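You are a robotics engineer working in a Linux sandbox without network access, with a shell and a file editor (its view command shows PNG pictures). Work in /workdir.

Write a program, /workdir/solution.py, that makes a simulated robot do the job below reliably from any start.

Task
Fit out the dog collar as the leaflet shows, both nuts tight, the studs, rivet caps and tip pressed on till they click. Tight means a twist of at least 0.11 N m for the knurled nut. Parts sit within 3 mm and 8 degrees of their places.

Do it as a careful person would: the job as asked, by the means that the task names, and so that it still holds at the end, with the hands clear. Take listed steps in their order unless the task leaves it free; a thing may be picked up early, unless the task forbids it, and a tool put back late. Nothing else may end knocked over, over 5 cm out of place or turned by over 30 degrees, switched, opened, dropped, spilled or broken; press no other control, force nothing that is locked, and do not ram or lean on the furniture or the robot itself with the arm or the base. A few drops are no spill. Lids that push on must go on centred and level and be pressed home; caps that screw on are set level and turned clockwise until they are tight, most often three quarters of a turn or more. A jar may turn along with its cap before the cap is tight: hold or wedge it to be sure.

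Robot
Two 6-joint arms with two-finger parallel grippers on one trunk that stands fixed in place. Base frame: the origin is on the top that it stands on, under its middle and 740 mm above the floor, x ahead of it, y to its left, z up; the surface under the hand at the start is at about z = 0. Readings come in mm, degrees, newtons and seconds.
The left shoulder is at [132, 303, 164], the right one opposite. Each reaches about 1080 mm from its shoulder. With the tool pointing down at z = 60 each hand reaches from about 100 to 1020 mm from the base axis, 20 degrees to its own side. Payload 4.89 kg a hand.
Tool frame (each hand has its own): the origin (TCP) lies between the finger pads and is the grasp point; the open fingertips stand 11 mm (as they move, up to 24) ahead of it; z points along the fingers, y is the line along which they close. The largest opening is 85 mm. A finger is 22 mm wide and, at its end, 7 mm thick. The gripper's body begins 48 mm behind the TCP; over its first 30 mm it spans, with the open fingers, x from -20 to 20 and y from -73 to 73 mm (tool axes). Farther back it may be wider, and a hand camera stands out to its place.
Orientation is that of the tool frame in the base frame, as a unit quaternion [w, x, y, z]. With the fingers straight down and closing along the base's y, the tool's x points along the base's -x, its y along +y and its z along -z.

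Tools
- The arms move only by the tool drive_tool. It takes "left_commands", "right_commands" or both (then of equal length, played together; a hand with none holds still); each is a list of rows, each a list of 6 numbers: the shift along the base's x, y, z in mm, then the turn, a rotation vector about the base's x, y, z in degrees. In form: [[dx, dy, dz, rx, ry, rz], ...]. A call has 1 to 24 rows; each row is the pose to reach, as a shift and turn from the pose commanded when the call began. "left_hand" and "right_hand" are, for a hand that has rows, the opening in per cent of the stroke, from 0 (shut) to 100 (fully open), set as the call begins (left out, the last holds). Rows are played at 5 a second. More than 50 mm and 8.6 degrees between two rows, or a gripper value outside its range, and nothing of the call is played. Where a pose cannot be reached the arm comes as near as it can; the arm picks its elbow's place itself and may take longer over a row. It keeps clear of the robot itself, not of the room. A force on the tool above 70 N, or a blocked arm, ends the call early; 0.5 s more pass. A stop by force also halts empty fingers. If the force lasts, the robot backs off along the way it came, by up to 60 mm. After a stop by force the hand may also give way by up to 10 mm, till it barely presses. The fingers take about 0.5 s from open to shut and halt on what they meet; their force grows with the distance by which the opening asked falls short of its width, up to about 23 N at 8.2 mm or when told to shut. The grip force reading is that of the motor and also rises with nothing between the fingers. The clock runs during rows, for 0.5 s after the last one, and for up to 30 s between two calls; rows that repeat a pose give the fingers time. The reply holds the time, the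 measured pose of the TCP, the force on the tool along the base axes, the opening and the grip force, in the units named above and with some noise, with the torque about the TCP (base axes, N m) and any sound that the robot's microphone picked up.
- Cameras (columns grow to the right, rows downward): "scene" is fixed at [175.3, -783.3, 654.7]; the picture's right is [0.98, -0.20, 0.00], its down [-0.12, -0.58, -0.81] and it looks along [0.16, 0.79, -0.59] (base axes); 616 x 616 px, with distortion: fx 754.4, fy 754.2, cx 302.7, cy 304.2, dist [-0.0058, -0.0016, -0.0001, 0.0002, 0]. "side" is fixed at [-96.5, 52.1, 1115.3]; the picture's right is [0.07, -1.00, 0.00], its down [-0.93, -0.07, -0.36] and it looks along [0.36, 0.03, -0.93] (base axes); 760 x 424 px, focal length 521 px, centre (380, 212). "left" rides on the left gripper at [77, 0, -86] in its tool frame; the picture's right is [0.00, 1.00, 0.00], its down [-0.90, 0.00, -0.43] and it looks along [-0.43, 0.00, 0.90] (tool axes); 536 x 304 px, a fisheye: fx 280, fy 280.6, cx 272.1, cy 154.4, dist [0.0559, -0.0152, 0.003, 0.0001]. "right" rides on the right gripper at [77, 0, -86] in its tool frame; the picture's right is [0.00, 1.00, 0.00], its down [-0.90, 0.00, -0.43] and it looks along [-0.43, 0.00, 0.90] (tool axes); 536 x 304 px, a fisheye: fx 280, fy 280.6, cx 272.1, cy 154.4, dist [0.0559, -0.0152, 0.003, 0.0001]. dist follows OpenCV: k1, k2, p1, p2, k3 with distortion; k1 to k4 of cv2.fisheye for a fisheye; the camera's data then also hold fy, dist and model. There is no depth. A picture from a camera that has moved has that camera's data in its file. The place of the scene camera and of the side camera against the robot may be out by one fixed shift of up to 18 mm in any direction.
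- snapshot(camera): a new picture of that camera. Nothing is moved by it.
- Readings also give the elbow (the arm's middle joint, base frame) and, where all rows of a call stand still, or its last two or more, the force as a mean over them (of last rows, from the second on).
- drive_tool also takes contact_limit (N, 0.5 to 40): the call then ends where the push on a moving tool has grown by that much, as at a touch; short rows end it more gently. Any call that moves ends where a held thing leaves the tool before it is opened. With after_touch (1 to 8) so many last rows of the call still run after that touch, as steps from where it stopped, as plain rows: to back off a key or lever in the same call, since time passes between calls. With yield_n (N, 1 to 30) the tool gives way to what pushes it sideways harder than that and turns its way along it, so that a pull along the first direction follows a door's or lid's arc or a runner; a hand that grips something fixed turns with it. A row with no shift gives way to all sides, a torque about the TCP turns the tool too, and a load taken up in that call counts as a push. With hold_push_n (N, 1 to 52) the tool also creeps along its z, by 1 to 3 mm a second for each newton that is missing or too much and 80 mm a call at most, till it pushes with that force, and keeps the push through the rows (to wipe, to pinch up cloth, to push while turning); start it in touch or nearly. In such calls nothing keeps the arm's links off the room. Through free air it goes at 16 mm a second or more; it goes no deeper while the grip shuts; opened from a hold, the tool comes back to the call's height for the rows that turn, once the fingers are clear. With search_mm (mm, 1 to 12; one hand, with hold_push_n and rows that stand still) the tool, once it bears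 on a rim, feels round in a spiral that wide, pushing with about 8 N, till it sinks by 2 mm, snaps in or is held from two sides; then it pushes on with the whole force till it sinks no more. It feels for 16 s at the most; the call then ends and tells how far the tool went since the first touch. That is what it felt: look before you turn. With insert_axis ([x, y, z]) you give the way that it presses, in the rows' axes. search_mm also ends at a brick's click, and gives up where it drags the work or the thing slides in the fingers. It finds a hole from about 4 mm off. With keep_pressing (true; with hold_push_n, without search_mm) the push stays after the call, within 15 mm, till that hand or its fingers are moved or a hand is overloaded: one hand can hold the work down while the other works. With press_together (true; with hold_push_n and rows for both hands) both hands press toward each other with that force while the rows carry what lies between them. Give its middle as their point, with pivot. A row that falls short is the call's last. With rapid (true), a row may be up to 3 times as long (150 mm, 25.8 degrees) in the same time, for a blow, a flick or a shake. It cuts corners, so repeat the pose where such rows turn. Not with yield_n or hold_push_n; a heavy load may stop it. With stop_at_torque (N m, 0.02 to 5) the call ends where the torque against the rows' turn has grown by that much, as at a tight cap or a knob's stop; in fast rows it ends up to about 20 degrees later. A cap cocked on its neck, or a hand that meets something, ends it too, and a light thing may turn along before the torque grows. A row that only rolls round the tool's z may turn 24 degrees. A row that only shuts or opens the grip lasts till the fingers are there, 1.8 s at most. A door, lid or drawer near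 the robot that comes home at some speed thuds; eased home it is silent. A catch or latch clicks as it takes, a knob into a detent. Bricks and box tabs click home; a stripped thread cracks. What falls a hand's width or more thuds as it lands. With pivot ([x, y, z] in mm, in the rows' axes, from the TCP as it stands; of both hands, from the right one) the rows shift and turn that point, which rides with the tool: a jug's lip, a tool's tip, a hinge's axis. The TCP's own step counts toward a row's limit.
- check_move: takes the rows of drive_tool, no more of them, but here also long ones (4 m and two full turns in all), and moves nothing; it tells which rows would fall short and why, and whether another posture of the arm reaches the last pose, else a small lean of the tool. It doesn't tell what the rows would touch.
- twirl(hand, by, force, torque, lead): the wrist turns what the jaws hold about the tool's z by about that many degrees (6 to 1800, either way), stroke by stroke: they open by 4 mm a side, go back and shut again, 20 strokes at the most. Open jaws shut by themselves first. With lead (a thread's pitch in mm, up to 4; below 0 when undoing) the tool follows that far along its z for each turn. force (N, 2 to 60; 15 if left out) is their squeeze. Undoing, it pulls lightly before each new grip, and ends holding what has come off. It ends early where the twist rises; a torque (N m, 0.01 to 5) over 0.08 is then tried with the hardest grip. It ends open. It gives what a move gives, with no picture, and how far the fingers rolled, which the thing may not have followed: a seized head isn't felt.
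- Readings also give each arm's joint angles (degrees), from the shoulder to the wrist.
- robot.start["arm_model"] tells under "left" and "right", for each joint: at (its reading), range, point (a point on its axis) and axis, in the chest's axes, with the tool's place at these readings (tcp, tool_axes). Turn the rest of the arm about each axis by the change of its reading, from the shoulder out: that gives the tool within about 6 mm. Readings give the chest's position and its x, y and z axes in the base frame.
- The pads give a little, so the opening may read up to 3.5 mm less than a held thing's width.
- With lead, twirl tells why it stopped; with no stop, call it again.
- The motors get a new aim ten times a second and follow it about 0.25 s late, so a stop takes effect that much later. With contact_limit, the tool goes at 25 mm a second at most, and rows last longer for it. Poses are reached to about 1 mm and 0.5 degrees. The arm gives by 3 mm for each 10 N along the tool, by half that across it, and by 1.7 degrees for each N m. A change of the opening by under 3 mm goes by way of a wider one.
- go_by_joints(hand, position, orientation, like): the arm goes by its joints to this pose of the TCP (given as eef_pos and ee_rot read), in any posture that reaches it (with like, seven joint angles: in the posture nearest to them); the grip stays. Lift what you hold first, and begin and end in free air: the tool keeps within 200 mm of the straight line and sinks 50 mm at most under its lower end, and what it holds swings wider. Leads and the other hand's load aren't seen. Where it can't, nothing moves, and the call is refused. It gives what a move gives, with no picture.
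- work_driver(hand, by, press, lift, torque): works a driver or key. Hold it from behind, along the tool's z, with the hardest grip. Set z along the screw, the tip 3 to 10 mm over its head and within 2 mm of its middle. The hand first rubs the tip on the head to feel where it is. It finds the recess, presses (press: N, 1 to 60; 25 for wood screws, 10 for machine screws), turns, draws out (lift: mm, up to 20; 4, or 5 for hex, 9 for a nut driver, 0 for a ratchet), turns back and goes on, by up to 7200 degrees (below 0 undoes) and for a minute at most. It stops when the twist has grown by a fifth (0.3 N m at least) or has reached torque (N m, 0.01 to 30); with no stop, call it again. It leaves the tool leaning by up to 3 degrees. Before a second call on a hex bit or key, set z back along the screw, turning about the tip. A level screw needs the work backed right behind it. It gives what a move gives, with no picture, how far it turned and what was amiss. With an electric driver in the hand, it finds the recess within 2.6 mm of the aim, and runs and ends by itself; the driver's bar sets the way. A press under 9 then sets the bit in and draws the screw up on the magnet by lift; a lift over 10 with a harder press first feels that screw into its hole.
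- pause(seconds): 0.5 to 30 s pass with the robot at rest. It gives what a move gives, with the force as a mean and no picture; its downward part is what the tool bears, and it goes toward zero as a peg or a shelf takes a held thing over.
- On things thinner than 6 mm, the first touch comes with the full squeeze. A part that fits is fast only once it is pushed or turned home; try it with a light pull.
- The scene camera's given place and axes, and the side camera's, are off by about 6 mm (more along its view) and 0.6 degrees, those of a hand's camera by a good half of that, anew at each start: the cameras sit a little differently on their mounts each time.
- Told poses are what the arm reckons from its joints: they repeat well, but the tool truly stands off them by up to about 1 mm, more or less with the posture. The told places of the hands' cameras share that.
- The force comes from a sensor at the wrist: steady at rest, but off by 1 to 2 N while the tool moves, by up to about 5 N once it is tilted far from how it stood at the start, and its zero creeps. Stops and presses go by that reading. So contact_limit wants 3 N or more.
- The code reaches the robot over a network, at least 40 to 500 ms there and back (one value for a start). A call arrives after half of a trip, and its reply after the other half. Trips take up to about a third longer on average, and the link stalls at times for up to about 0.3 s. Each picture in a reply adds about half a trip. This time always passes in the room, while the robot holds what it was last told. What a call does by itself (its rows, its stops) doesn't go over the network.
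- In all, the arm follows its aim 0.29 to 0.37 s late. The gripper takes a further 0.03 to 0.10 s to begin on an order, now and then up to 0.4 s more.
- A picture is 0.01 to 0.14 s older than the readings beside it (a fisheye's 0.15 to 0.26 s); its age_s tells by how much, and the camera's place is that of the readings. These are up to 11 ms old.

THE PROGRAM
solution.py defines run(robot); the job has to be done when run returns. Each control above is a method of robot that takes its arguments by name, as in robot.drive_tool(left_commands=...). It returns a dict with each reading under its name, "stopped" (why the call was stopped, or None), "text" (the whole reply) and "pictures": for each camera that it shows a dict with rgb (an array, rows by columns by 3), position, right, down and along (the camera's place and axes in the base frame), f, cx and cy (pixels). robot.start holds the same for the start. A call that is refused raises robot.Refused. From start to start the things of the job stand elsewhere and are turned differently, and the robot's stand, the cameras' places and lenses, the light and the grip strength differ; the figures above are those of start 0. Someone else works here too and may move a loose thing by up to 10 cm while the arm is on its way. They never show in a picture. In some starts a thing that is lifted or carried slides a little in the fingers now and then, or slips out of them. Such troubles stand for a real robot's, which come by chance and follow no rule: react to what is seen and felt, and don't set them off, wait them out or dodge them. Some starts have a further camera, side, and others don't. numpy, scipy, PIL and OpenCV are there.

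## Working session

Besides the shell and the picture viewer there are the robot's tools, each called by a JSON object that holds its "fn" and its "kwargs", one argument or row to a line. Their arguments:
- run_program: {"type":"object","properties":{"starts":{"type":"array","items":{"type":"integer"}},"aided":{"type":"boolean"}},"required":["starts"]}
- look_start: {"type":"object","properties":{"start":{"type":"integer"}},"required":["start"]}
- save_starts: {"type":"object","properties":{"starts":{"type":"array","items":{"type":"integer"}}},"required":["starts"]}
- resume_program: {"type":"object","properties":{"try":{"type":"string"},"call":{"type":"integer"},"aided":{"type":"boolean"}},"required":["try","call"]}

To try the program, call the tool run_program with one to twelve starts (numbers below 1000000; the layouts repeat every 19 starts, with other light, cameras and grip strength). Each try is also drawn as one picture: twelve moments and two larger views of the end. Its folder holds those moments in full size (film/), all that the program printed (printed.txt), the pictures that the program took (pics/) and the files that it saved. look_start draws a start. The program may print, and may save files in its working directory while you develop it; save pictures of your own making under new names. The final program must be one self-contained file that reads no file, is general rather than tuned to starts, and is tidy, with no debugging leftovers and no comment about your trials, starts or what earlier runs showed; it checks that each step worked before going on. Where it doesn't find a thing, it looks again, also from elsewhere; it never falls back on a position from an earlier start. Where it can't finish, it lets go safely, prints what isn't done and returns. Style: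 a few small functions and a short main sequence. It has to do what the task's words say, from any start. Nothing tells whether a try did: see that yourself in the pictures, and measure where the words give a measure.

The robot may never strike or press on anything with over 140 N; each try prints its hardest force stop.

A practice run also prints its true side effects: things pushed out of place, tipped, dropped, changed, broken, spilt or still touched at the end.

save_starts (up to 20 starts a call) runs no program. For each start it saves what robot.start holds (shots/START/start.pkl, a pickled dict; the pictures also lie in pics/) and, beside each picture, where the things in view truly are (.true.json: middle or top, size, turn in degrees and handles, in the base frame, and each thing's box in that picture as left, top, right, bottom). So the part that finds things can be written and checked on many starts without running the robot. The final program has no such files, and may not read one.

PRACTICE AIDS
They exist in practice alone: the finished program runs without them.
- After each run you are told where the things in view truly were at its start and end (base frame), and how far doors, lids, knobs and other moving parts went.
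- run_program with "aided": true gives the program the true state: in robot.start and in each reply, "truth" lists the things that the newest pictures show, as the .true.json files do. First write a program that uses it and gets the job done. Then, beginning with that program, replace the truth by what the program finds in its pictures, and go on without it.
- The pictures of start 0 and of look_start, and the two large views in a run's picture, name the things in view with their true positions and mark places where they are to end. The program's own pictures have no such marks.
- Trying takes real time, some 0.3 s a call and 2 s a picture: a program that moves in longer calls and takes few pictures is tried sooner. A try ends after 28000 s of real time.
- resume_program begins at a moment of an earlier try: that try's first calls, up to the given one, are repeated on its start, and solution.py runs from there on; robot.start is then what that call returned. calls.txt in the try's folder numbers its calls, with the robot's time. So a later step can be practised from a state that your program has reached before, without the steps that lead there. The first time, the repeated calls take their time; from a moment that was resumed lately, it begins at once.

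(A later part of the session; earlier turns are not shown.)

```bash
cd /workdir; grep -vE "^  #|^LEAD|^    \{" runs/016_start19/log.txt | cut -c1-250 | head -120
```

```text
CALIB [344.98, 50.74, 0.0, -89.97, 0.0] 0.83 [3.06, 0.53, 2.11, -0.16, 0.62, 0.4]
===== buckle -239
PLAN [200.77, 322.88, 31.91, -83.37, 0.0] 44 0 cost 1.67
LOCATE buckle 0.91 0.57 [200.63, 324.27, 13.0, 95.84, 0.0] TRUE buckle [201.0, 323.0, 16.0] yaw -85.0 tilt 0 [13.0, 18.0]
PLAN [200.77, 323.58, 31.91, -85.59, 0.0] 44 0 cost 1.71
LOCATE buckle 0.9 0.69 [200.5, 323.49, 13.0, 95.26, 0.0] TRUE buckle [201.0, 323.0, 16.0] yaw -85.0 tilt 0 [13.0, 18.0]
HELD buckle sight 0.38 [0.2, -0.2, 0.0] fit 0.66 [0.13, -0.42, 0.0] fit2 0.66 [0.14, -0.45, 0.0] [345.86, 290.12, 41.69, -89.97, 0.0] TRUE buckle [346.0, 289.0, 45.0] yaw 90.0 tilt 1 [42.0, 47.0]
STRAP 0.59 [0.13, -0.72, 0.92, 0.02, 0.0]
LOWERED [-0.49, 0.15, 2.59, -0.19, 0.24] 0.9 False
SEATED buckle 0.84 [0.0, 0.0, 0.0, -0.0, 0.0] 0.66 [-0.12, -1.07, 0.0, -0.2, 0.0] [344.88, 289.74, 17.0, -89.97, 0.0] TRUE buckle [345.0, 288.0, 20.0] yaw 90.0 tilt 0 [17.0, 22.0]
===== lead ring -129
PLAN [206.12, 265.18, 31.91, -85.86, 0.0] 44 0 cost 1.72
LOCATE lead ring 0.92 0.49 [204.72, 259.63, 13.0, 273.38, 0.0] TRUE lead ring [206.0, 259.0, 16.0] yaw -85.0 tilt 0 [13.0, 18.0]
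PLAN [205.56, 265.19, 31.91, -87.14, 0.0] 44 0 cost 1.74
LOCATE lead ring 0.89 0.57 [206.25, 259.37, 13.0, 274.75, 0.0] TRUE lead ring [206.0, 259.0, 16.0] yaw -85.0 tilt 0 [13.0, 18.0]
HELD lead ring sight 0.41 [-0.2, -0.2, 0.0] fit 0.67 [-0.54, -0.2, 0.0] fit2 0.67 [-0.54, -0.21, 0.0] [345.81, 180.28, 41.95, -89.97, 0.0] TRUE lead ring [346.0, 180.0, 45.0] yaw -90.0 tilt 1 [42.0, 47.0]
STRAP 0.62 [-0.07, 0.6, 0.71, 0.04, 0.0]
LOWERED [0.53, 0.38, 2.91, -0.03, 0.0] 0.1 False
HELD lead ring sight 0.4 [-0.2, -0.2, 0.0] fit 0.68 [-0.54, 0.24, 0.0] fit2 0.68 [-0.54, 0.21, 0.0] [345.32, 180.5, 42.14, -89.97, 0.0] TRUE lead ring [345.0, 180.0, 45.0] yaw -90.0 tilt 0 [42.0, 48.0]
STRAP 0.65 [0.05, 0.51, 0.51, 0.0, 0.0]
LOWERED [0.11, 0.08, 2.71, -0.03, 0.0] 0.1 False
SEATED lead ring 0.82 [0.55, 0.0, 0.0, -0.0, 0.0] 0.57 [1.3, 0.81, 0.0, 0.03, 0.0] [344.93, 179.74, 17.0, -89.97, 0.0] TRUE lead ring [346.0, 179.0, 20.0] yaw -90.0 tilt 0 [17.0, 22.0]
===== cover tab -183
PLAN [241.08, 184.46, 35.4, -86.07, 0.0] 31 0 cost 1.72
LOCATE cover tab 0.89 0.9 [241.68, 184.66, 13.0, 95.2, 0.0] TRUE cover tab [241.0, 184.0, 16.0] yaw -85.0 tilt 0 [13.0, 18.0]
PLAN [241.68, 184.66, 35.4, -84.8, 0.0] 31 0 cost 1.7
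LOCATE cover tab 0.83 0.88 [241.23, 184.52, 13.0, 95.27, 0.0] TRUE cover tab [241.0, 184.0, 16.0] yaw -85.0 tilt 0 [13.0, 18.0]
HELD cover tab sight 0.09 [7.71, -0.0, 0.0] fit 0.85 [0.75, -0.2, 0.0] fit2 0.31 [7.25, -0.3, 0.0] [344.7, 234.26, 41.39, -89.97, 0.0] TRUE cover tab [345.0, 233.0, 44.0] yaw 89.0 tilt 2 [41.0, 47.0]
STRAP 0.56 [-0.19, 0.87, -0.45, 0.04, 0.0]
LOWERED [0.31, 0.44, 1.75, -0.19, 0.24] 0.5 False
SEATED cover tab 0.27 [0.7, 1.4, 0.0, -0.0, 0.0] 0.75 [0.84, 1.28, 0.0, -0.22, 0.0] [344.9, 233.74, 21.5, -89.97, 0.0] TRUE cover tab [346.0, 234.0, 25.0] yaw 89.0 tilt 0 [22.0, 27.0]
===== knurled nut -205
PLAN [430.71, 85.15, 26.12, 0.0, 0.0] 18 0 cost 0.0
LOCATE knurled nut 0.93 0.82 [431.91, 84.5, 0.0, 0.0, 0.0] TRUE knurled nut [432.0, 84.0, 5.0] yaw 30.0 tilt 0 [0.0, 11.0]
PLAN [431.91, 84.5, 26.12, 0.0, 0.0] 18 0 cost 0.0
LOCATE knurled nut 0.91 0.88 [432.76, 84.93, 0.0, 0.0, 0.0] TRUE knurled nut [432.0, 84.0, 5.0] yaw 30.0 tilt 0 [0.0, 11.0]
HELD knurled nut sight 0.06 [-7.67, 2.05, 0.0] fit 0.67 [-0.28, -0.04, 0.0] fit2 0.42 [-7.78, 2.41, 0.0] [344.97, 256.29, 41.62, 135.0, 0.0] TRUE knurled nut [346.0, 255.0, 47.0] yaw 165.0 tilt 0 [42.0, 53.0]
STRAP 0.54 [-0.15, -0.08, 0.11, 0.0, 0.0]
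LOWERED [-0.64, 0.26, -0.31, -0.18, -0.09] 1.0 False
STROKE 0 0.01 0.01 TRUE knurled nut [345.0, 255.0, 37.0] yaw -85.0 tilt 0 [32.0, 42.0]
STROKE 1 -0.02 -0.01 TRUE knurled nut [345.0, 255.0, 36.0] yaw 24.0 tilt 0 [31.0, 42.0]
STROKE 2 -0.04 -0.03 TRUE knurled nut [345.0, 255.0, 36.0] yaw 135.0 tilt 0 [30.0, 41.0]
STROKE 3 0.0 -0.03 TRUE knurled nut [345.0, 255.0, 35.0] yaw -115.0 tilt 0 [30.0, 40.0]
STROKE 4 0.01 -0.03 TRUE knurled nut [345.0, 255.0, 35.0] yaw -5.0 tilt 0 [30.0, 40.0]
STROKE 5 0.0 -0.01 TRUE knurled nut [345.0, 255.0, 35.0] yaw 104.0 tilt 0 [29.0, 40.0]
STROKE 6 0.0 -0.02 TRUE knurled nut [345.0, 255.0, 34.0] yaw -145.0 tilt 0 [28.0, 39.0]
STROKE 7 -0.01 -0.01 TRUE knurled nut [345.0, 255.0, 33.0] yaw -36.0 tilt 0 [28.0, 38.0]
STROKE 8 -0.02 -0.12 TRUE knurled nut [345.0, 255.0, 33.0] yaw 160.0 tilt 0 [27.0, 38.0]
OPEN 0.0 TRUE knurled nut [345.0, 255.0, 33.0] yaw 160.0 tilt 0 [27.0, 38.0]
TWIST 0 0.04 -0.4 TRUE knurled nut [345.0, 255.0, 33.0] yaw 153.0 tilt 0 [27.0, 38.0]
TWIST 1 0.06 0.2 TRUE knurled nut [345.0, 255.0, 33.0] yaw 144.0 tilt 0 [27.0, 38.0]
TWIST 2 0.09 0.8 TRUE knurled nut [345.0, 255.0, 33.0] yaw 138.0 tilt 0 [27.0, 38.0]
TWIST 3 0.03 0.0 TRUE knurled nut [345.0, 255.0, 33.0] yaw 137.0 tilt 0 [27.0, 38.0]
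TWIST 4 0.06 1.0 TRUE knurled nut [345.0, 255.0, 33.0] yaw 137.0 tilt 0 [27.0, 38.0]
TWIST 5 0.06 2.6 TRUE knurled nut [346.0, 255.0, 33.0] yaw 133.0 tilt 0 [27.0, 38.0]
TWIST 6 0.04 0.9 TRUE knurled nut [346.0, 255.0, 33.0] yaw 132.0 tilt 0 [27.0, 38.0]
TWIST 7 0.02 1.6 TRUE knurled nut [346.0, 255.0, 33.0] yaw 131.0 tilt 0 [27.0, 38.0]
TWIST 8 0.04 0.8 TRUE knurled nut [346.0, 255.0, 33.0] yaw 128.0 tilt 0 [27.0, 38.0]
TWIST 9 -0.02 0.7 TRUE knurled nut [346.0, 254.0, 33.0] yaw 128.0 tilt 0 [27.0, 38.0]
SEATED knurled nut 0.51 [0.54, -1.07, 0.0, 89.97, 0.0] 0.73 [0.87, -0.8, 0.0, 89.97, 0.0] [344.89, 255.74, 27.4, -89.97, 0.0] TRUE knurled nut [346.0, 254.0, 33.0] yaw 128.0 tilt 0 [27.0, 38.0]
===== knurled nut -161
PLAN [275.58, 67.13, 26.12, 0.0, 0.0] 18 0 cost 0.0
LOCATE knurled nut 0.93 0.79 [276.8, 66.97, 0.0, 0.0, 0.0] TRUE knurled nut [276.0, 66.0, 5.0] yaw 92.0 tilt 0 [0.0, 11.0]
PLAN [276.8, 66.97, 26.12, 0.0, 0.0] 18 0 cost 0.0
LOCATE knurled nut 0.9 0.88 [277.28, 66.56, 0.0, 0.0, 0.0] TRUE knurled nut [276.0, 66.0, 5.0] yaw 92.0 tilt 0 [0.0, 11.0]
HELD knurled nut sight 0.08 [-7.43, 2.31, 0.0] fit 0.66 [-0.02, -0.19, 0.0] fit2 0.39 [-7.95, 2.1, 0.0] [344.86, 212.51, 42.15, 135.0, 0.0] TRUE knurled nut [346.0, 211.0, 48.0] yaw -133.0 tilt 0 [42.0, 53.0]
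STRAP 0.58 [0.13, -0.04, -0.19, 0.0, 0.0]
LOWERED [-0.57, -0.13, 0.39, -0.65, -0.26] -0.4 False
STROKE 0 -0.01 0.02 TRUE knurled nut [345.0, 211.0, 37.0] yaw -23.0 tilt 0 [32.0, 42.0]
STROKE 1 -0.01 -0.01 TRUE knurled nut [345.0, 211.0, 36.0] yaw 87.0 tilt 0 [31.0, 42.0]
STROKE 2 0.0 -0.03 TRUE knurled nut [345.0, 211.0, 36.0] yaw -163.0 tilt 1 [31.0, 41.0]
STROKE 3 -0.01 -0.02 TRUE knurled nut [345.0, 211.0, 35.0] yaw -53.0 tilt 0 [30.0, 40.0]
STROKE 4 -0.02 0.01 TRUE knurled nut [345.0, 211.0, 35.0] yaw 57.0 tilt 0 [29.0, 40.0]
STROKE 5 0.0 0.02 TRUE knurled nut [345.0, 211.0, 34.0] yaw 167.0 tilt 0 [29.0, 39.0]
STROKE 6 -0.02 -0.02 TRUE knurled nut [345.0, 211.0, 34.0] yaw -84.0 tilt 0 [28.0, 39.0]
STROKE 7 0.0 0.02 TRUE knurled nut [345.0, 211.0, 33.0] yaw 26.0 tilt 0 [28.0, 38.0]
STROKE 8 -0.02 -0.11 TRUE knurled nut [345.0, 211.0, 33.0] yaw -141.0 tilt 0 [27.0, 38.0]
OPEN -0.02 TRUE knurled nut [345.0, 211.0, 33.0] yaw -141.0 tilt 0 [27.0, 38.0]
TWIST 0 0.06 0.3 TRUE knurled nut [345.0, 211.0, 33.0] yaw -147.0 tilt 0 [27.0, 38.0]
TWIST 1 0.06 0.4 TRUE knurled nut [345.0, 211.0, 33.0] yaw -156.0 tilt 0 [27.0, 38.0]
TWIST 2 0.1 0.4 TRUE knurled nut [345.0, 211.0, 33.0] yaw -161.0 tilt 0 [27.0, 38.0]
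TWIST 3 0.07 0.1 TRUE knurled nut [345.0, 211.0, 33.0] yaw -161.0 tilt 0 [27.0, 38.0]
TWIST 4 0.08 0.8 TRUE knurled nut [345.0, 211.0, 33.0] yaw -162.0 tilt 0 [27.0, 38.0]
TWIST 5 0.09 -0.4 TRUE knurled nut [345.0, 211.0, 33.0] yaw -162.0 tilt 0 [27.0, 38.0]
TWIST 6 0.06 0.1 TRUE knurled nut [345.0, 211.0, 33.0] yaw -162.0 tilt 0 [27.0, 38.0]
TWIST 7 0.11 1.3 TRUE knurled nut [345.0, 211.0, 33.0] yaw -163.0 tilt 0 [27.0, 38.0]
TWIST 8 0.0 2.5 TRUE knurled nut [345.0, 211.0, 33.0] yaw -163.0 tilt 0 [27.0, 38.0]
TWIST 9 0.1 -0.5 TRUE knurled nut [345.0, 211.0, 33.0] yaw -164.0 tilt 0 [27.0, 38.0]
SEATED knurled nut 0.44 [0.0, 0.0, 0.0, 89.97, 0.0] 0.68 [0.2, 0.15, 0.0, 89.97, 0.0] [344.91, 211.74, 27.4, -89.97, 0.0] TRUE knurled nut [345.0, 211.0, 33.0] yaw -164.0 tilt 0 [27.0, 38.0]
===== name plate 30
PLAN [185.08, 179.18, 36.08, -86.07, 0.0] 24 0 cost 1.72
LOCATE name plate 0.94 0.93 [185.61, 179.65, 13.0, 95.26, 0.0] TRUE name plate [186.0, 179.0, 15.0] yaw -85.0 tilt 0 [13.0, 16.0]
PLAN [185.61, 179.65, 36.08, -84.74, 0.0] 24 0 cost 1.69
LOCATE name plate 0.8 0.93 [185.52, 179.64, 13.0, 95.27, 0.0] TRUE name plate [186.0, 179.0, 15.0] yaw -85.0 tilt 0 [13.0, 16.0]
HELD name plate sight 0.28 [0.6, -0.0, 0.0] fit 0.71 [0.78, -0.11, 0.0] fit2 0.73 [0.79, -0.11, 0.0] [345.41, 20.9, 41.84, -89.97, 0.0] TRUE name plate [345.0, 21.0, 44.0] yaw 90.0 tilt 1 [42.0, 46.0]
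STRAP 0.73 [0.42, -0.04, -0.12, 0.0, 0.0]
LOWERED [0.32, 0.55, 1.02, -0.11, 0.0] 0.9 False
SEATED name plate 0.86 [0.6, 0.0, 0.0, -0.0, 0.0] 0.88 [0.82, 0.05, 0.0, -0.3, 0.0] [345.0, 20.74, 17.0, -89.97, 0.0] TRUE name plate [346.0, 20.0, 19.0] yaw 90.0 tilt 0 [17.0, 20.0]
===== rivet cap -2
PLAN [52.36, 76.32, 26.2, 0.0, 0.0] 12 0 cost 0.0
LOCATE rivet cap 0.93 0.45 [52.94, 77.63, 0.0, 0.0, 0.0] TRUE rivet cap [53.0, 77.0, 5.0] yaw -59.0 tilt 0 [0.0, 10.0]
PLAN [52.94, 77.63, 26.2, 0.0, 0.0] 12 0 cost 0.0
LOCATE rivet cap 0.85 0.73 [53.09, 77.53, 0.0, 0.0, 0.0] TRUE rivet cap [53.0, 77.0, 5.0] yaw -59.0 tilt 0 [0.0, 10.0]
HELD rivet cap sight 0.09 [-3.66, -0.0, 0.0] fit 0.74 [0.4, -0.31, 0.0] fit2 0.47 [-4.35, -0.24, 0.0] [345.13, 52.85, 42.15, 90.0, 0.0] TRUE rivet cap [345.0, 52.0, 47.0] yaw 30.0 tilt 1 [42.0, 52.0]
STRAP 0.77 [0.39, 0.29, -0.15, -0.07, 0.0]
LOWERED [0.43, 0.06, 1.05, -0.32, -0.16] 1.0 False
PRESSED [0.23, 0.16, 0.15, -0.32, -0.08] 1.1 True
SEATED rivet cap 0.63 [1.09, -1.63, 0.0, 89.97, 0.0] 0.91 [0.81, -0.07, 0.0, 89.97, 0.0] [344.98, 52.74, 20.0, -89.97, 0.0] TRUE rivet cap [345.0, 52.0, 25.0] yaw 27.0 tilt 0 [20.0, 30.0]
===== rivet cap 62
PLAN [260.32, 30.77, 26.2, 0.0, 0.0] 12 0 cost 0.0
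LOCATE rivet cap 0.9 0.6 [259.74, 31.06, 0.0, 0.0, 0.0] TRUE rivet cap [260.0, 30.0, 5.0] yaw 140.0 tilt 0 [0.0, 10.0]
PLAN [259.74, 31.06, 26.2, 0.0, 0.0] 12 0 cost 0.0
LOCATE rivet cap 0.84 0.76 [260.16, 31.27, 0.0, 0.0, 0.0] TRUE rivet cap [260.0, 30.0, 5.0] yaw 140.0 tilt 0 [0.0, 10.0]
HELD rivet cap sight 0.1 [0.37, -1.47, 0.0] fit 0.87 [0.57, -0.28, 0.0] fit2 0.87 [0.58, -0.32, 0.0] [345.28, -10.9, 42.0, 90.0, 0.0] TRUE rivet cap [345.0, -12.0, 47.0] yaw -130.0 tilt 2 [42.0, 53.0]
STRAP 0.62 [0.23, -0.14, 0.56, 0.13, 0.0]
LOWERED [-0.11, 0.06, 0.34, -0.65, -0.16] 0.7 False
PRESSED [-0.01, -0.04, -0.96, -0.65, -0.16] 1.2 True
SEATED rivet cap 0.79 [0.27, -0.81, 0.0, 89.97, 0.0] 0.91 [0.46, -0.8, 0.0, 89.97, 0.0] [345.01, -11.26, 20.0, -89.97, 0.0] TRUE rivet cap [345.0, -13.0, 25.0] yaw -130.0 tilt 0 [20.0, 30.0]
===== teal stud -95
PLAN [165.26, -301.77, 27.47, 30.0, 25.0] 14.6 25 cost 25.6
```

View /workdir/runs/016_start19/film.png

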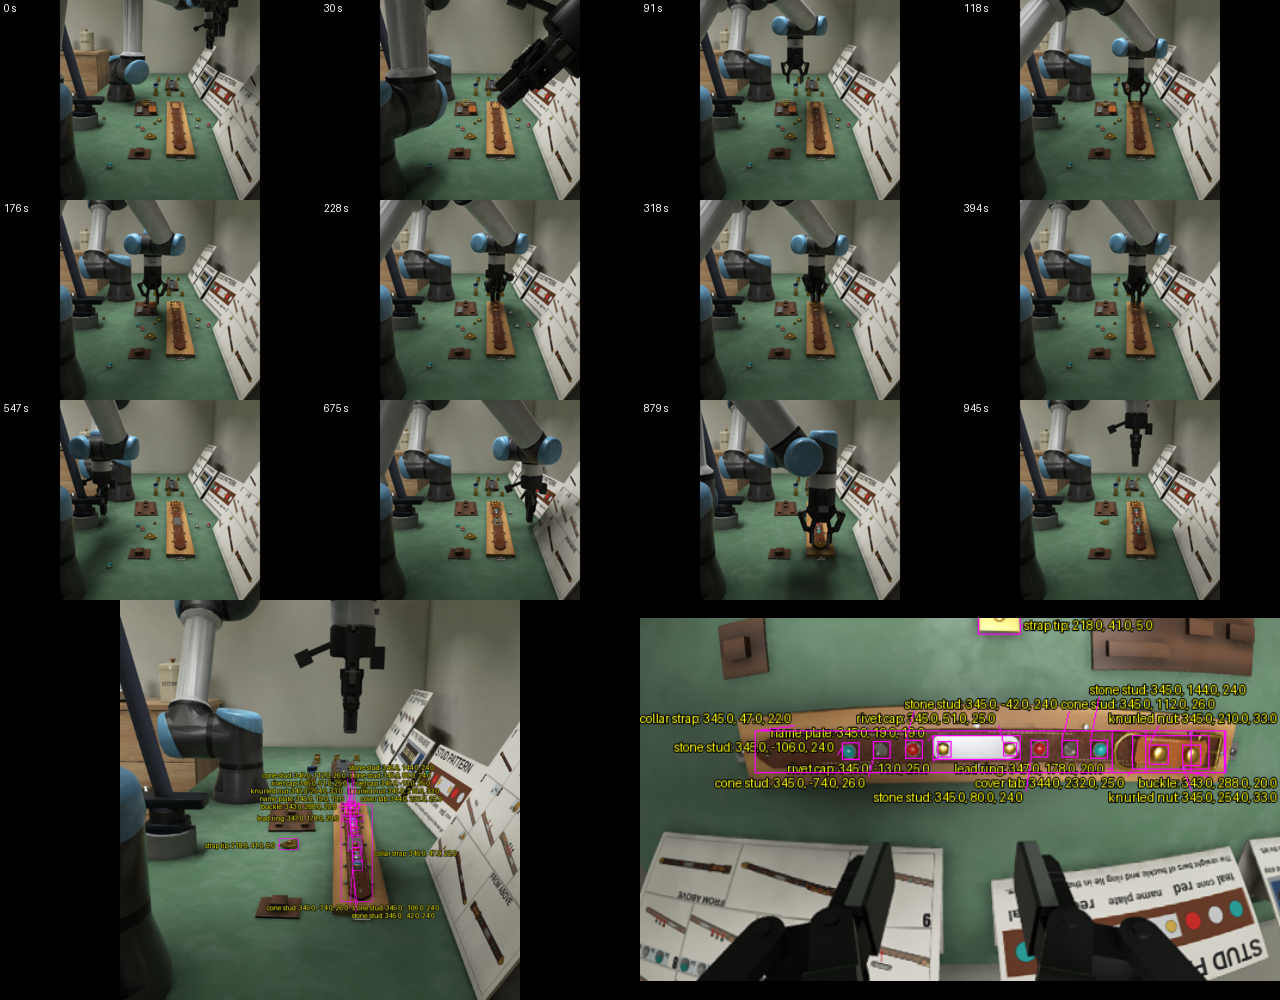

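```bash
cd /workdir && wc -l *.py && cat build.sh
```

```text
    78 ba.py
    55 base.py
    82 cam.py
    14 data.py
    39 debug.py
    23 explore1.py
    40 explore10.py
    36 explore2.py
    36 explore3.py
    25 explore4.py
    33 explore5.py
    23 explore6.py
    62 explore7.py
    10 explore8.py
    29 explore9.py
   392 job.py
    84 motion.py
    20 rec.py
    40 shapefit.py
   832 solution.py
     6 t1.py
    20 t_close.py
    12 t_close2.py
    11 t_close3.py
    13 t_id.py
    16 t_lay.py
    25 t_parts.py
    10 t_show.py
    11 t_show2.py
    12 t_strap.py
    16 t_strap2.py
    23 t_survey.py
    22 t_wire.py
    12 tile.py
   319 vision.py
    18 vt.py
  2499 total
#!/bin/sh
# usage: build.sh parts...  -> solution.py
for f in "$@"; do cat $f; echo; echo; done | cat -s | python3 -c "
import sys,re
s=sys.stdin.read()
s=re.sub(r'\n\n(?=(def |class |@dataclass))', '\n\n\n', s)
open('/workdir/solution.py','w').write(s.rstrip()+'\n')"
python3 -m py_compile /workdir/solution.py && wc -l /workdir/solution.py
```

```bash
cd /workdir && cat vision.py
```

```text
from dataclasses import dataclass

import cv2
import numpy as np
from scipy import fft
from scipy.spatial.transform import Rotation

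HIGH = 340.0


def frame(yaw, pitch=0.0):
    return Rotation.from_euler("ZY", [yaw, pitch], degrees=True).as_matrix()


def nearest(angle, other, period=360):
    """The angle, changed by whole periods to lie nearest to the other one."""
    return other + (angle - other + period / 2) % period - period / 2


def circle(radius, x=0.0, y=0.0):
    angles = np.linspace(0, 2 * np.pi, 24, endpoint=False)
    return np.c_[x + radius * np.cos(angles), y + radius * np.sin(angles)]


def oblong(x0, x1, half, corner=0.0):
    return np.vstack([circle(corner, x, y) for x in (x0 + corner, x1 - corner) for y in (corner - half, half - corner)])


def mirrored(*points):
    return np.vstack([points, np.multiply(points, (1, -1))])


def prism(outline, *heights):
    return np.vstack([np.c_[outline, np.full(len(outline), z)] for z in heights])


def turned(*profile):
    return np.vstack([prism(circle(radius), z) for radius, z in profile])


STRAP = [prism(oblong(-284.5, 289.5, 40), 0, 12),
         prism(mirrored((-213, 17), (250, 17), (267.5, 3)), 12, 17),
         prism(oblong(-264, -212.5, 22, 8), 12, 17),
         prism(oblong(-218.7, -147.3, 15), 17, 21.5),
         prism(oblong(-140.7, -134.3, 13), 17, 21.5),
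         *[prism(circle(2.7, u, v), 12, 16.5) for u in (-211.5, -80, 30, 140, 210) for v in (-20.5, 20.5)],
         *[prism(circle(1.9, u), 17) for u in (185, 203, 221)],
         *[prism(circle(1.6, u), 17, 22) for u in (-95, -63, -31, 91, 123, 155, 250)],
         *[prism(circle(1.6, u), 17, 25) for u in (-2, 62)],
         *[prism(circle(2, u), 21.5, 32) for u in (-205, -161)]]


CAMERA_PLACE = np.array([76.7, 0, -85.3])
CAMERA_AXES = Rotation.from_euler("YZ", [-25.5, 90], degrees=True).as_matrix()


def finger_length(width):
    """How far the fingertips stand ahead of the TCP at this opening."""
    return np.sqrt(57 ** 2 - (width / 2 - 6) ** 2) - 32.8


def place(points, pose):
    return points @ frame(*pose[3:5]).T + pose[:3]


def hull(points):
    return cv2.convexHull(points.astype(np.float32), returnPoints=False)[:, 0]


def outline(solids, eye):
    """Points and tangents along the edges of convex solids as seen from the eye; later solids hide earlier ones."""
    def flat(points):
        return (points - eye)[:, :2] / (eye[2] - points[:, 2:])

    points, tangents = np.zeros((0, 3)), np.zeros((0, 3))
    for solid in solids:
        corners = solid[hull(flat(solid))]
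        sides = np.roll(corners, -1, 0) - corners
        lengths = np.linalg.norm(sides, axis=1)
        rim = flat(corners)
        along, offsets = np.roll(rim, -1, 0) - rim, flat(points)[:, None] - rim
        shown = (along[:, 0] * offsets[..., 1] < along[:, 1] * offsets[..., 0]).any(1)
        ends = np.cumsum(lengths)
        marks = np.arange(0.3, ends[-1], np.sqrt(ends[-1]) / 6)
        side = np.searchsorted(ends, marks)
        unit = sides[side] / lengths[side, None]
        points = np.vstack([points[shown], corners[side] + unit * (marks - ends[side] + lengths[side])[:, None]])
        tangents = np.vstack([tangents[shown], unit])
    return points, tangents


class View:
    """A hand camera's picture with its fisheye geometry; mount corrects the camera's told place and axes."""

    def __init__(self, picture, mount, width):
        self.rgb, self.mount = picture["rgb"], mount
        self.told_eye = np.array(picture["position"], float)
        self.told_axes = Rotation.from_matrix(np.c_[picture["right"], picture["down"], picture["along"]]).as_matrix()
        self.focal = np.array([picture["f"], picture["fy"]])
        self.middle = np.array([picture["cx"], picture["cy"]])
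        self.lens = np.r_[np.array(picture["dist"])[3::-1], 1]
        self.materials = materials(self.rgb)
        self.free = np.ones(self.rgb.shape[:2], np.uint8)
        self.tool_axes = self.told_axes @ CAMERA_AXES.T
        self.tcp = self.told_eye - self.tool_axes @ CAMERA_PLACE
        for side in (1, -1):
            finger = [(x, side * (width / 2 + y), finger_length(width) - back)
                      for x in (-12, 12) for y, back in ((0, 0), (8, 0), (18, 30), (0, 36), (45, 42), (55, 70), (0, 70))]
            self.hide(np.array(finger) @ self.tool_axes.T + self.tcp)

    def hide(self, solid):
        pixels = self.project(solid)
        cv2.fillConvexPoly(self.free, np.int32(pixels[hull(pixels)]), 0)

    @property
    def eye(self):
        return self.told_eye + self.told_axes @ self.mount[:3]

    @property
    def focus(self):
        """Where the camera's axis meets the table."""
        return self.eye - self.told_axes[:, 2] * self.eye[2] / self.told_axes[2, 2]

    def project(self, points, mount=None):
        mount = self.mount if mount is None else mount
        local = ((points - self.told_eye) @ self.told_axes - mount[:3]) @ Rotation.from_rotvec(mount[3:], degrees=True).as_matrix()
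        off_axis = np.hypot(local[..., 0], local[..., 1]) + 1e-9
        angle = np.arctan2(off_axis, local[..., 2])
        scale = angle * np.polyval(self.lens, np.minimum(angle, 1.5) ** 2) / off_axis
        return local[..., :2] * scale[..., None] * self.focal + self.middle

    def sample(self, image, pixels):
        return cv2.remap(image, pixels.astype(np.float32), None, cv2.INTER_CUBIC)

    def edges(self, solids, pose, reach):
        """For the solids' visible outline: its points, the nearest edge in the picture, normals and weights."""
        points, tangents = outline(solids, (self.eye - pose[:3]) @ frame(*pose[3:5]))
        pixels = self.project(place(points, pose))
        along = self.project(place(points + 0.1 * tangents, pose)) - pixels
        along /= np.linalg.norm(along, axis=1, keepdims=True)
        normals = along[:, ::-1] * (1, -1)
        shown = self.sample(self.free, pixels[:, None] + normals[:, None] * [[-3], [3]]).min(1) > 0
        across = np.arange(-reach - 1.5, reach + 1.6, 0.5)
        lines = pixels[:, None] + normals[:, None] * across[:, None]
        profiles = sum(self.sample(self.rgb.astype(np.float32), lines + k * along[:, None]) for k in (-1, 0, 1)) / 3
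        steps = profiles[:, 4:] - profiles[:, :-4]
        slope = np.linalg.norm(steps - 0.5 * steps.mean(2, keepdims=True), axis=2)
        peaks = (slope[:, 1:-1] >= slope[:, :-2]) & (slope[:, 1:-1] > slope[:, 2:])
        best = np.argmax(np.sqrt(slope[:, 1:-1]) * peaks * np.exp(-0.5 * (across[3:-3] / reach) ** 2), axis=1)
        before, top, after = (slope[np.arange(len(best)), best + k] for k in range(3))
        offsets = across[best + 3] + 0.25 * np.clip((after - before) / (2 * top - before - after + 1e-6), -1, 1)
        weights = peaks.any(1) * top ** 2 / (top ** 2 + 30 + 0.5 * profiles.mean((1, 2)))
        return points[shown], (pixels + normals * offsets[:, None])[shown], normals[shown], weights[shown]


def align(views, solids, pose, spread, reaches=(3, 2, 1.5), mount_spread=(0,) * 6):
    """Fit a pose (x, y, z, yaw, pitch), and the camera mount if it may vary, to the edges in the views.

    Returns the pose and the share of the outline that lies on clear edges."""
    spread = np.r_[spread, mount_spread]
    free = np.flatnonzero(spread)
    first = np.r_[pose, views[0].mount]
    values = first.copy()
    for reach in reaches:
        found = [view.edges(solids, values[:5], reach) for view in views]

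        def misses(trial):
            return np.concatenate([((view.project(place(points, trial), trial[5:]) - pixels) * normals).sum(1)
                                   for view, (points, pixels, normals, _) in zip(views, found)])

        miss, clear = misses(values), np.concatenate([edges[3] for edges in found])
        slopes = np.array([(misses(values + 0.01 * np.eye(11)[k]) - miss) / 0.01 for k in free]).T
        step = np.zeros(len(free))
        for softness in reach * np.array([2, 1, 0.5, 0.3, 0.3, 0.3]):
            weighted = slopes.T * clear / (1 + ((miss + slopes @ step) / softness) ** 2) ** 2
            step = np.linalg.solve(weighted @ slopes + np.diag(spread[free] ** -2.0),
                                   (first - values)[free] / spread[free] ** 2 - weighted @ miss)
        values[free] += step
        views[0].mount[:] = values[5:]
    return values[:5], np.sum(clear * (np.abs(miss + slopes @ step) < 0.9)) / max(len(clear), 20)


@dataclass(eq=False)
class Kind:
    """A kind of part. Its origin is the middle of its underside (of the tip: under its dome), x runs along it."""
    name: str
    face: list            # outlines seen from above, holes included
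    level: float          # their height over the origin
    solids: list          # convex solids whose edges show close up
    colour: str
    width: float = 0.0    # between the fingers
    period: float = 0.0   # turn after which it looks the same; 0 if round
    rests: tuple = (0.0,)  # heights at which its origin may lie
    lean: float = 0.0     # its pitch as it lies loose
    snaps: bool = False
    least: float = 0.4    # lowest score that a sighting of it may have
    grip: tuple = (0.0, 0.0, 2.0)  # where the fingertips go

    @property
    def radius(self):
        return np.linalg.norm(self.face[0], axis=1).max()


def flat_kind(name, face, level, colour, **more):
    return Kind(name, face, level, [prism(outline, level) for outline in face], colour, **more)


def stone(colour):
    dome = turned(*[(6.1 * np.cos(a), 7.8 + 5.0 * np.sin(a)) for a in np.linspace(0, 1.5, 6)])
    return Kind(colour + " stud", [circle(6.1)], 9.5, [turned((7.3, 0), (7.3, 7.4)), dome], colour, 14.6, snaps=True)


def d_shape(radius, back):
    arc = [(-4.5 + radius * np.sin(a), radius * np.cos(a)) for a in np.radians(np.arange(0, 91, 18))]
    return mirrored((back, radius), *arc)


TIP_FACE = mirrored((-14, 19), (1.7, 19), (20.2, 4), (21.6, 0.5))
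JIG = Kind("strap", [mirrored((-264, 17), (250, 17), (267.5, 3)), oblong(-218.7, -147.3, 15)], 15, STRAP, "leather", period=360)
BUCKLE = flat_kind("buckle", [oblong(-19.3, 19.3, 21.8, 4), *[oblong(-15, 15, 8.2) + (0, y) for y in (-9.3, 9.3)]], 2.5, "wire",
                   width=44, period=180, rests=(13, 0), least=0.25, grip=(0, 0, -3))
RING = flat_kind("lead ring", [d_shape(21.8, -17.3), d_shape(17.6, -13.1)], 2.5, "wire",
                 width=44, period=360, rests=(13, 0), least=0.25, grip=(-6, 0, -3))
TAB = flat_kind("cover tab", [oblong(-48, 48, 15.5, 6), circle(3, -22), circle(3, 22)], 5, "leather",
                width=31, period=180, rests=(13, 0), grip=(0, 0, -1))
PLATE = flat_kind("name plate", [oblong(-42, 42, 12, 7), circle(2.8, -32), circle(2.8, 32)], 3, "bright",
                  width=24, period=180, rests=(13, 0), grip=(0, 0, -0.8))
NUT = Kind("knurled nut", [circle(9)], 8, [turned((9, 0), (9, 8), (5.7, 9.3)), turned((9, 8))], "brass", 18)
CAP = Kind("rivet cap", [circle(6)], 7, [turned((5.9, 0), (5.9, 7.2), (4.2, 9.1)), turned((5.9, 7.2))], "brass", 12, snaps=True)
CONE = Kind("cone stud", [circle(7)], 8, [turned((7, 0), (7, 7.3)), turned((7, 7.3), (1, 18))], "steel", 14, snaps=True, least=0.2)
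RED, TEAL = stone("red"), stone("teal")
TIP = Kind("strap tip", [TIP_FACE], 2.7, [prism(TIP_FACE, 0, 2.7), prism(TIP_FACE, 2.7), turned((5.2, 2.7), (5.2, 5.6))],
           "brass", width=38, period=360, rests=(4,), lean=11, snaps=True, grip=(-5, 0, -1.5))


PARTS = [BUCKLE, RING, TAB, PLATE, NUT, CAP, CONE, RED, TEAL, TIP]


def ramp(value, zero, one):
    return np.clip((value - zero) / (one - zero), 0, 1)


def standing_out(image, size):
    """By how much things narrower than this many pixels rise over their surroundings."""
    return cv2.morphologyEx(cv2.GaussianBlur(image, (0, 0), 0.7), cv2.MORPH_TOPHAT, np.ones((size, size)))


def materials(rgb):
    """How much each pixel looks like the table and like each material, from 0 to 1."""
    light = np.log(cv2.GaussianBlur(rgb.astype(np.float32), (0, 0), 0.6) + 4)
    warm, cool = light[..., 0] - light[..., 1], light[..., 2] - light[..., 1]
    green = (warm < -0.08) & (cool < -0.08)
    if green.sum() > 1000:
        warm, cool = warm - np.median(warm[green]) - 0.22, cool - np.median(cool[green]) - 0.25
    teal = ramp(warm, -0.35, -0.7) * ramp(cool, -0.3, -0.15)
    return {"table": ramp(warm, -0.02, -0.1) * (1 - teal), "teal": teal, "red": ramp(warm, 0.4, 0.9),
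            "brass": ramp(warm - cool, 0.3, 0.6) * ramp(warm, -0.1, 0) * ramp(warm, 0.6, 0.4),
            "wire": ramp(standing_out(-cool, 15), 0.1, 0.4),
            "bright": ramp(standing_out(light.min(2), 61), 0.3, 0.7) * ramp(np.hypot(warm, cool), 0.4, 0.25),
            "leather": ramp(warm, 0.2, 0.38),
            "steel": ramp(np.hypot(warm, cool), 0.3, 0.12)}


def edge_field(rgb):
    """Direction of the edges as a doubled angle, with a length near 1 where an edge is clear."""
    light = np.log(cv2.GaussianBlur(rgb.astype(np.float32), (0, 0), 0.8) + 25)
    light -= 0.5 * light.mean(2, keepdims=True)
    dx, dy = cv2.Sobel(light, -1, 1, 0) / 8, cv2.Sobel(light, -1, 0, 1) / 8
    return np.array([dx * dx - dy * dy, 2 * dx * dy]).sum(3) / ((dx * dx + dy * dy).sum(2) + 0.02 ** 2)


def stencil(kind, yaw, scale):
    """The kind's face, the band round it and its edge field, as drawn in a plan."""
    half = int((kind.radius + 8) / scale)
    fine = np.zeros((8 * half + 4,) * 2, np.uint8)
    shapes = [outline[hull(outline)] @ frame(yaw)[:2, :2].T for outline in kind.face]
    cv2.fillPoly(fine, [np.int32(16 * (4 * shape / scale + 4 * half + 1.5)) for shape in shapes], 255, shift=4)
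    away = cv2.distanceTransform(255 - fine, cv2.DIST_L2, 3) * scale / 4
    face, band = (cv2.resize(np.float32(part), None, fx=0.25, fy=0.25, interpolation=cv2.INTER_AREA)
                  for part in (fine > 0, (away > 3) & (away < 7)))
    dx, dy = cv2.Sobel(face, -1, 1, 0), cv2.Sobel(face, -1, 0, 1)
    strength = (dx * dx + dy * dy).sum()
    return np.array([face / face.sum(), band / band.sum(), (dx * dx - dy * dy) / strength, 2 * dx * dy / strength])


def evidence(view, kind, grid):
    """Plans of what speaks for the kind, in the order of its stencil."""
    pixels = view.project(grid)
    shown = cv2.erode(view.sample(view.free, pixels), np.ones((5, 5)))
    inner = view.sample(view.materials[kind.colour], pixels)
    outer = 1 - inner if kind.period or grid[0, 0, 2] > kind.level else view.sample(view.materials["table"], pixels)
    return np.array([inner, outer, *edge_field(view.sample(view.rgb, pixels))]) * shown


def sightings(views, middles, reach, kind, rest, count=4, yaws=None):
    """Each view's likeliest (score, pose) pairs for a part of this kind that rests at this height near a middle."""
    level = rest + kind.level
    scale = max((views[0].eye[2] - level) / 280, kind.radius / 70)
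    size = fft.next_fast_len(int(2 * (reach + kind.radius + 8) / scale), True)
    offsets = (np.indices((size, size)).T - size / 2) * scale
    grids = [np.dstack([middle[:2] + offsets, np.full((size, size), level)]) for middle in middles]
    spectra = fft.rfft2(np.float32([evidence(view, kind, grid) for view, grid in zip(views, grids)]))
    best, best_yaw = np.zeros((2, len(views), size, size), np.float32)
    for yaw in yaws or np.arange(0, kind.period or 1, np.degrees(2.5 * scale / kind.radius)):
        pattern = stencil(kind, yaw, scale)
        products = spectra * fft.rfft2(pattern, (size, size)).conj()
        products[:, 2] += products[:, 3]
        inner, outer, match = fft.irfft2(products[:, :3], (size, size)).swapaxes(0, 1)
        score = (np.maximum(match, 0) + 0.2) * (inner + 0.2) * outer / 1.44
        best_yaw[score > best] = yaw
        best = np.maximum(best, score)
    half, found = len(pattern[0]) // 2, []
    for scores, turns, grid in zip(best[:, :-2 * half, :-2 * half], best_yaw, grids):
        places = grid[half:-half, half:-half, :2]
        for _ in range(count):
            peak = np.unravel_index(scores.argmax(), scores.shape)
            found.append((scores[peak], np.r_[places[peak], rest, turns[peak], kind.lean]))
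            scores[np.linalg.norm(places - places[peak], axis=2) < 14] = 0
    return sorted(found, key=lambda sighting: -sighting[0])
```

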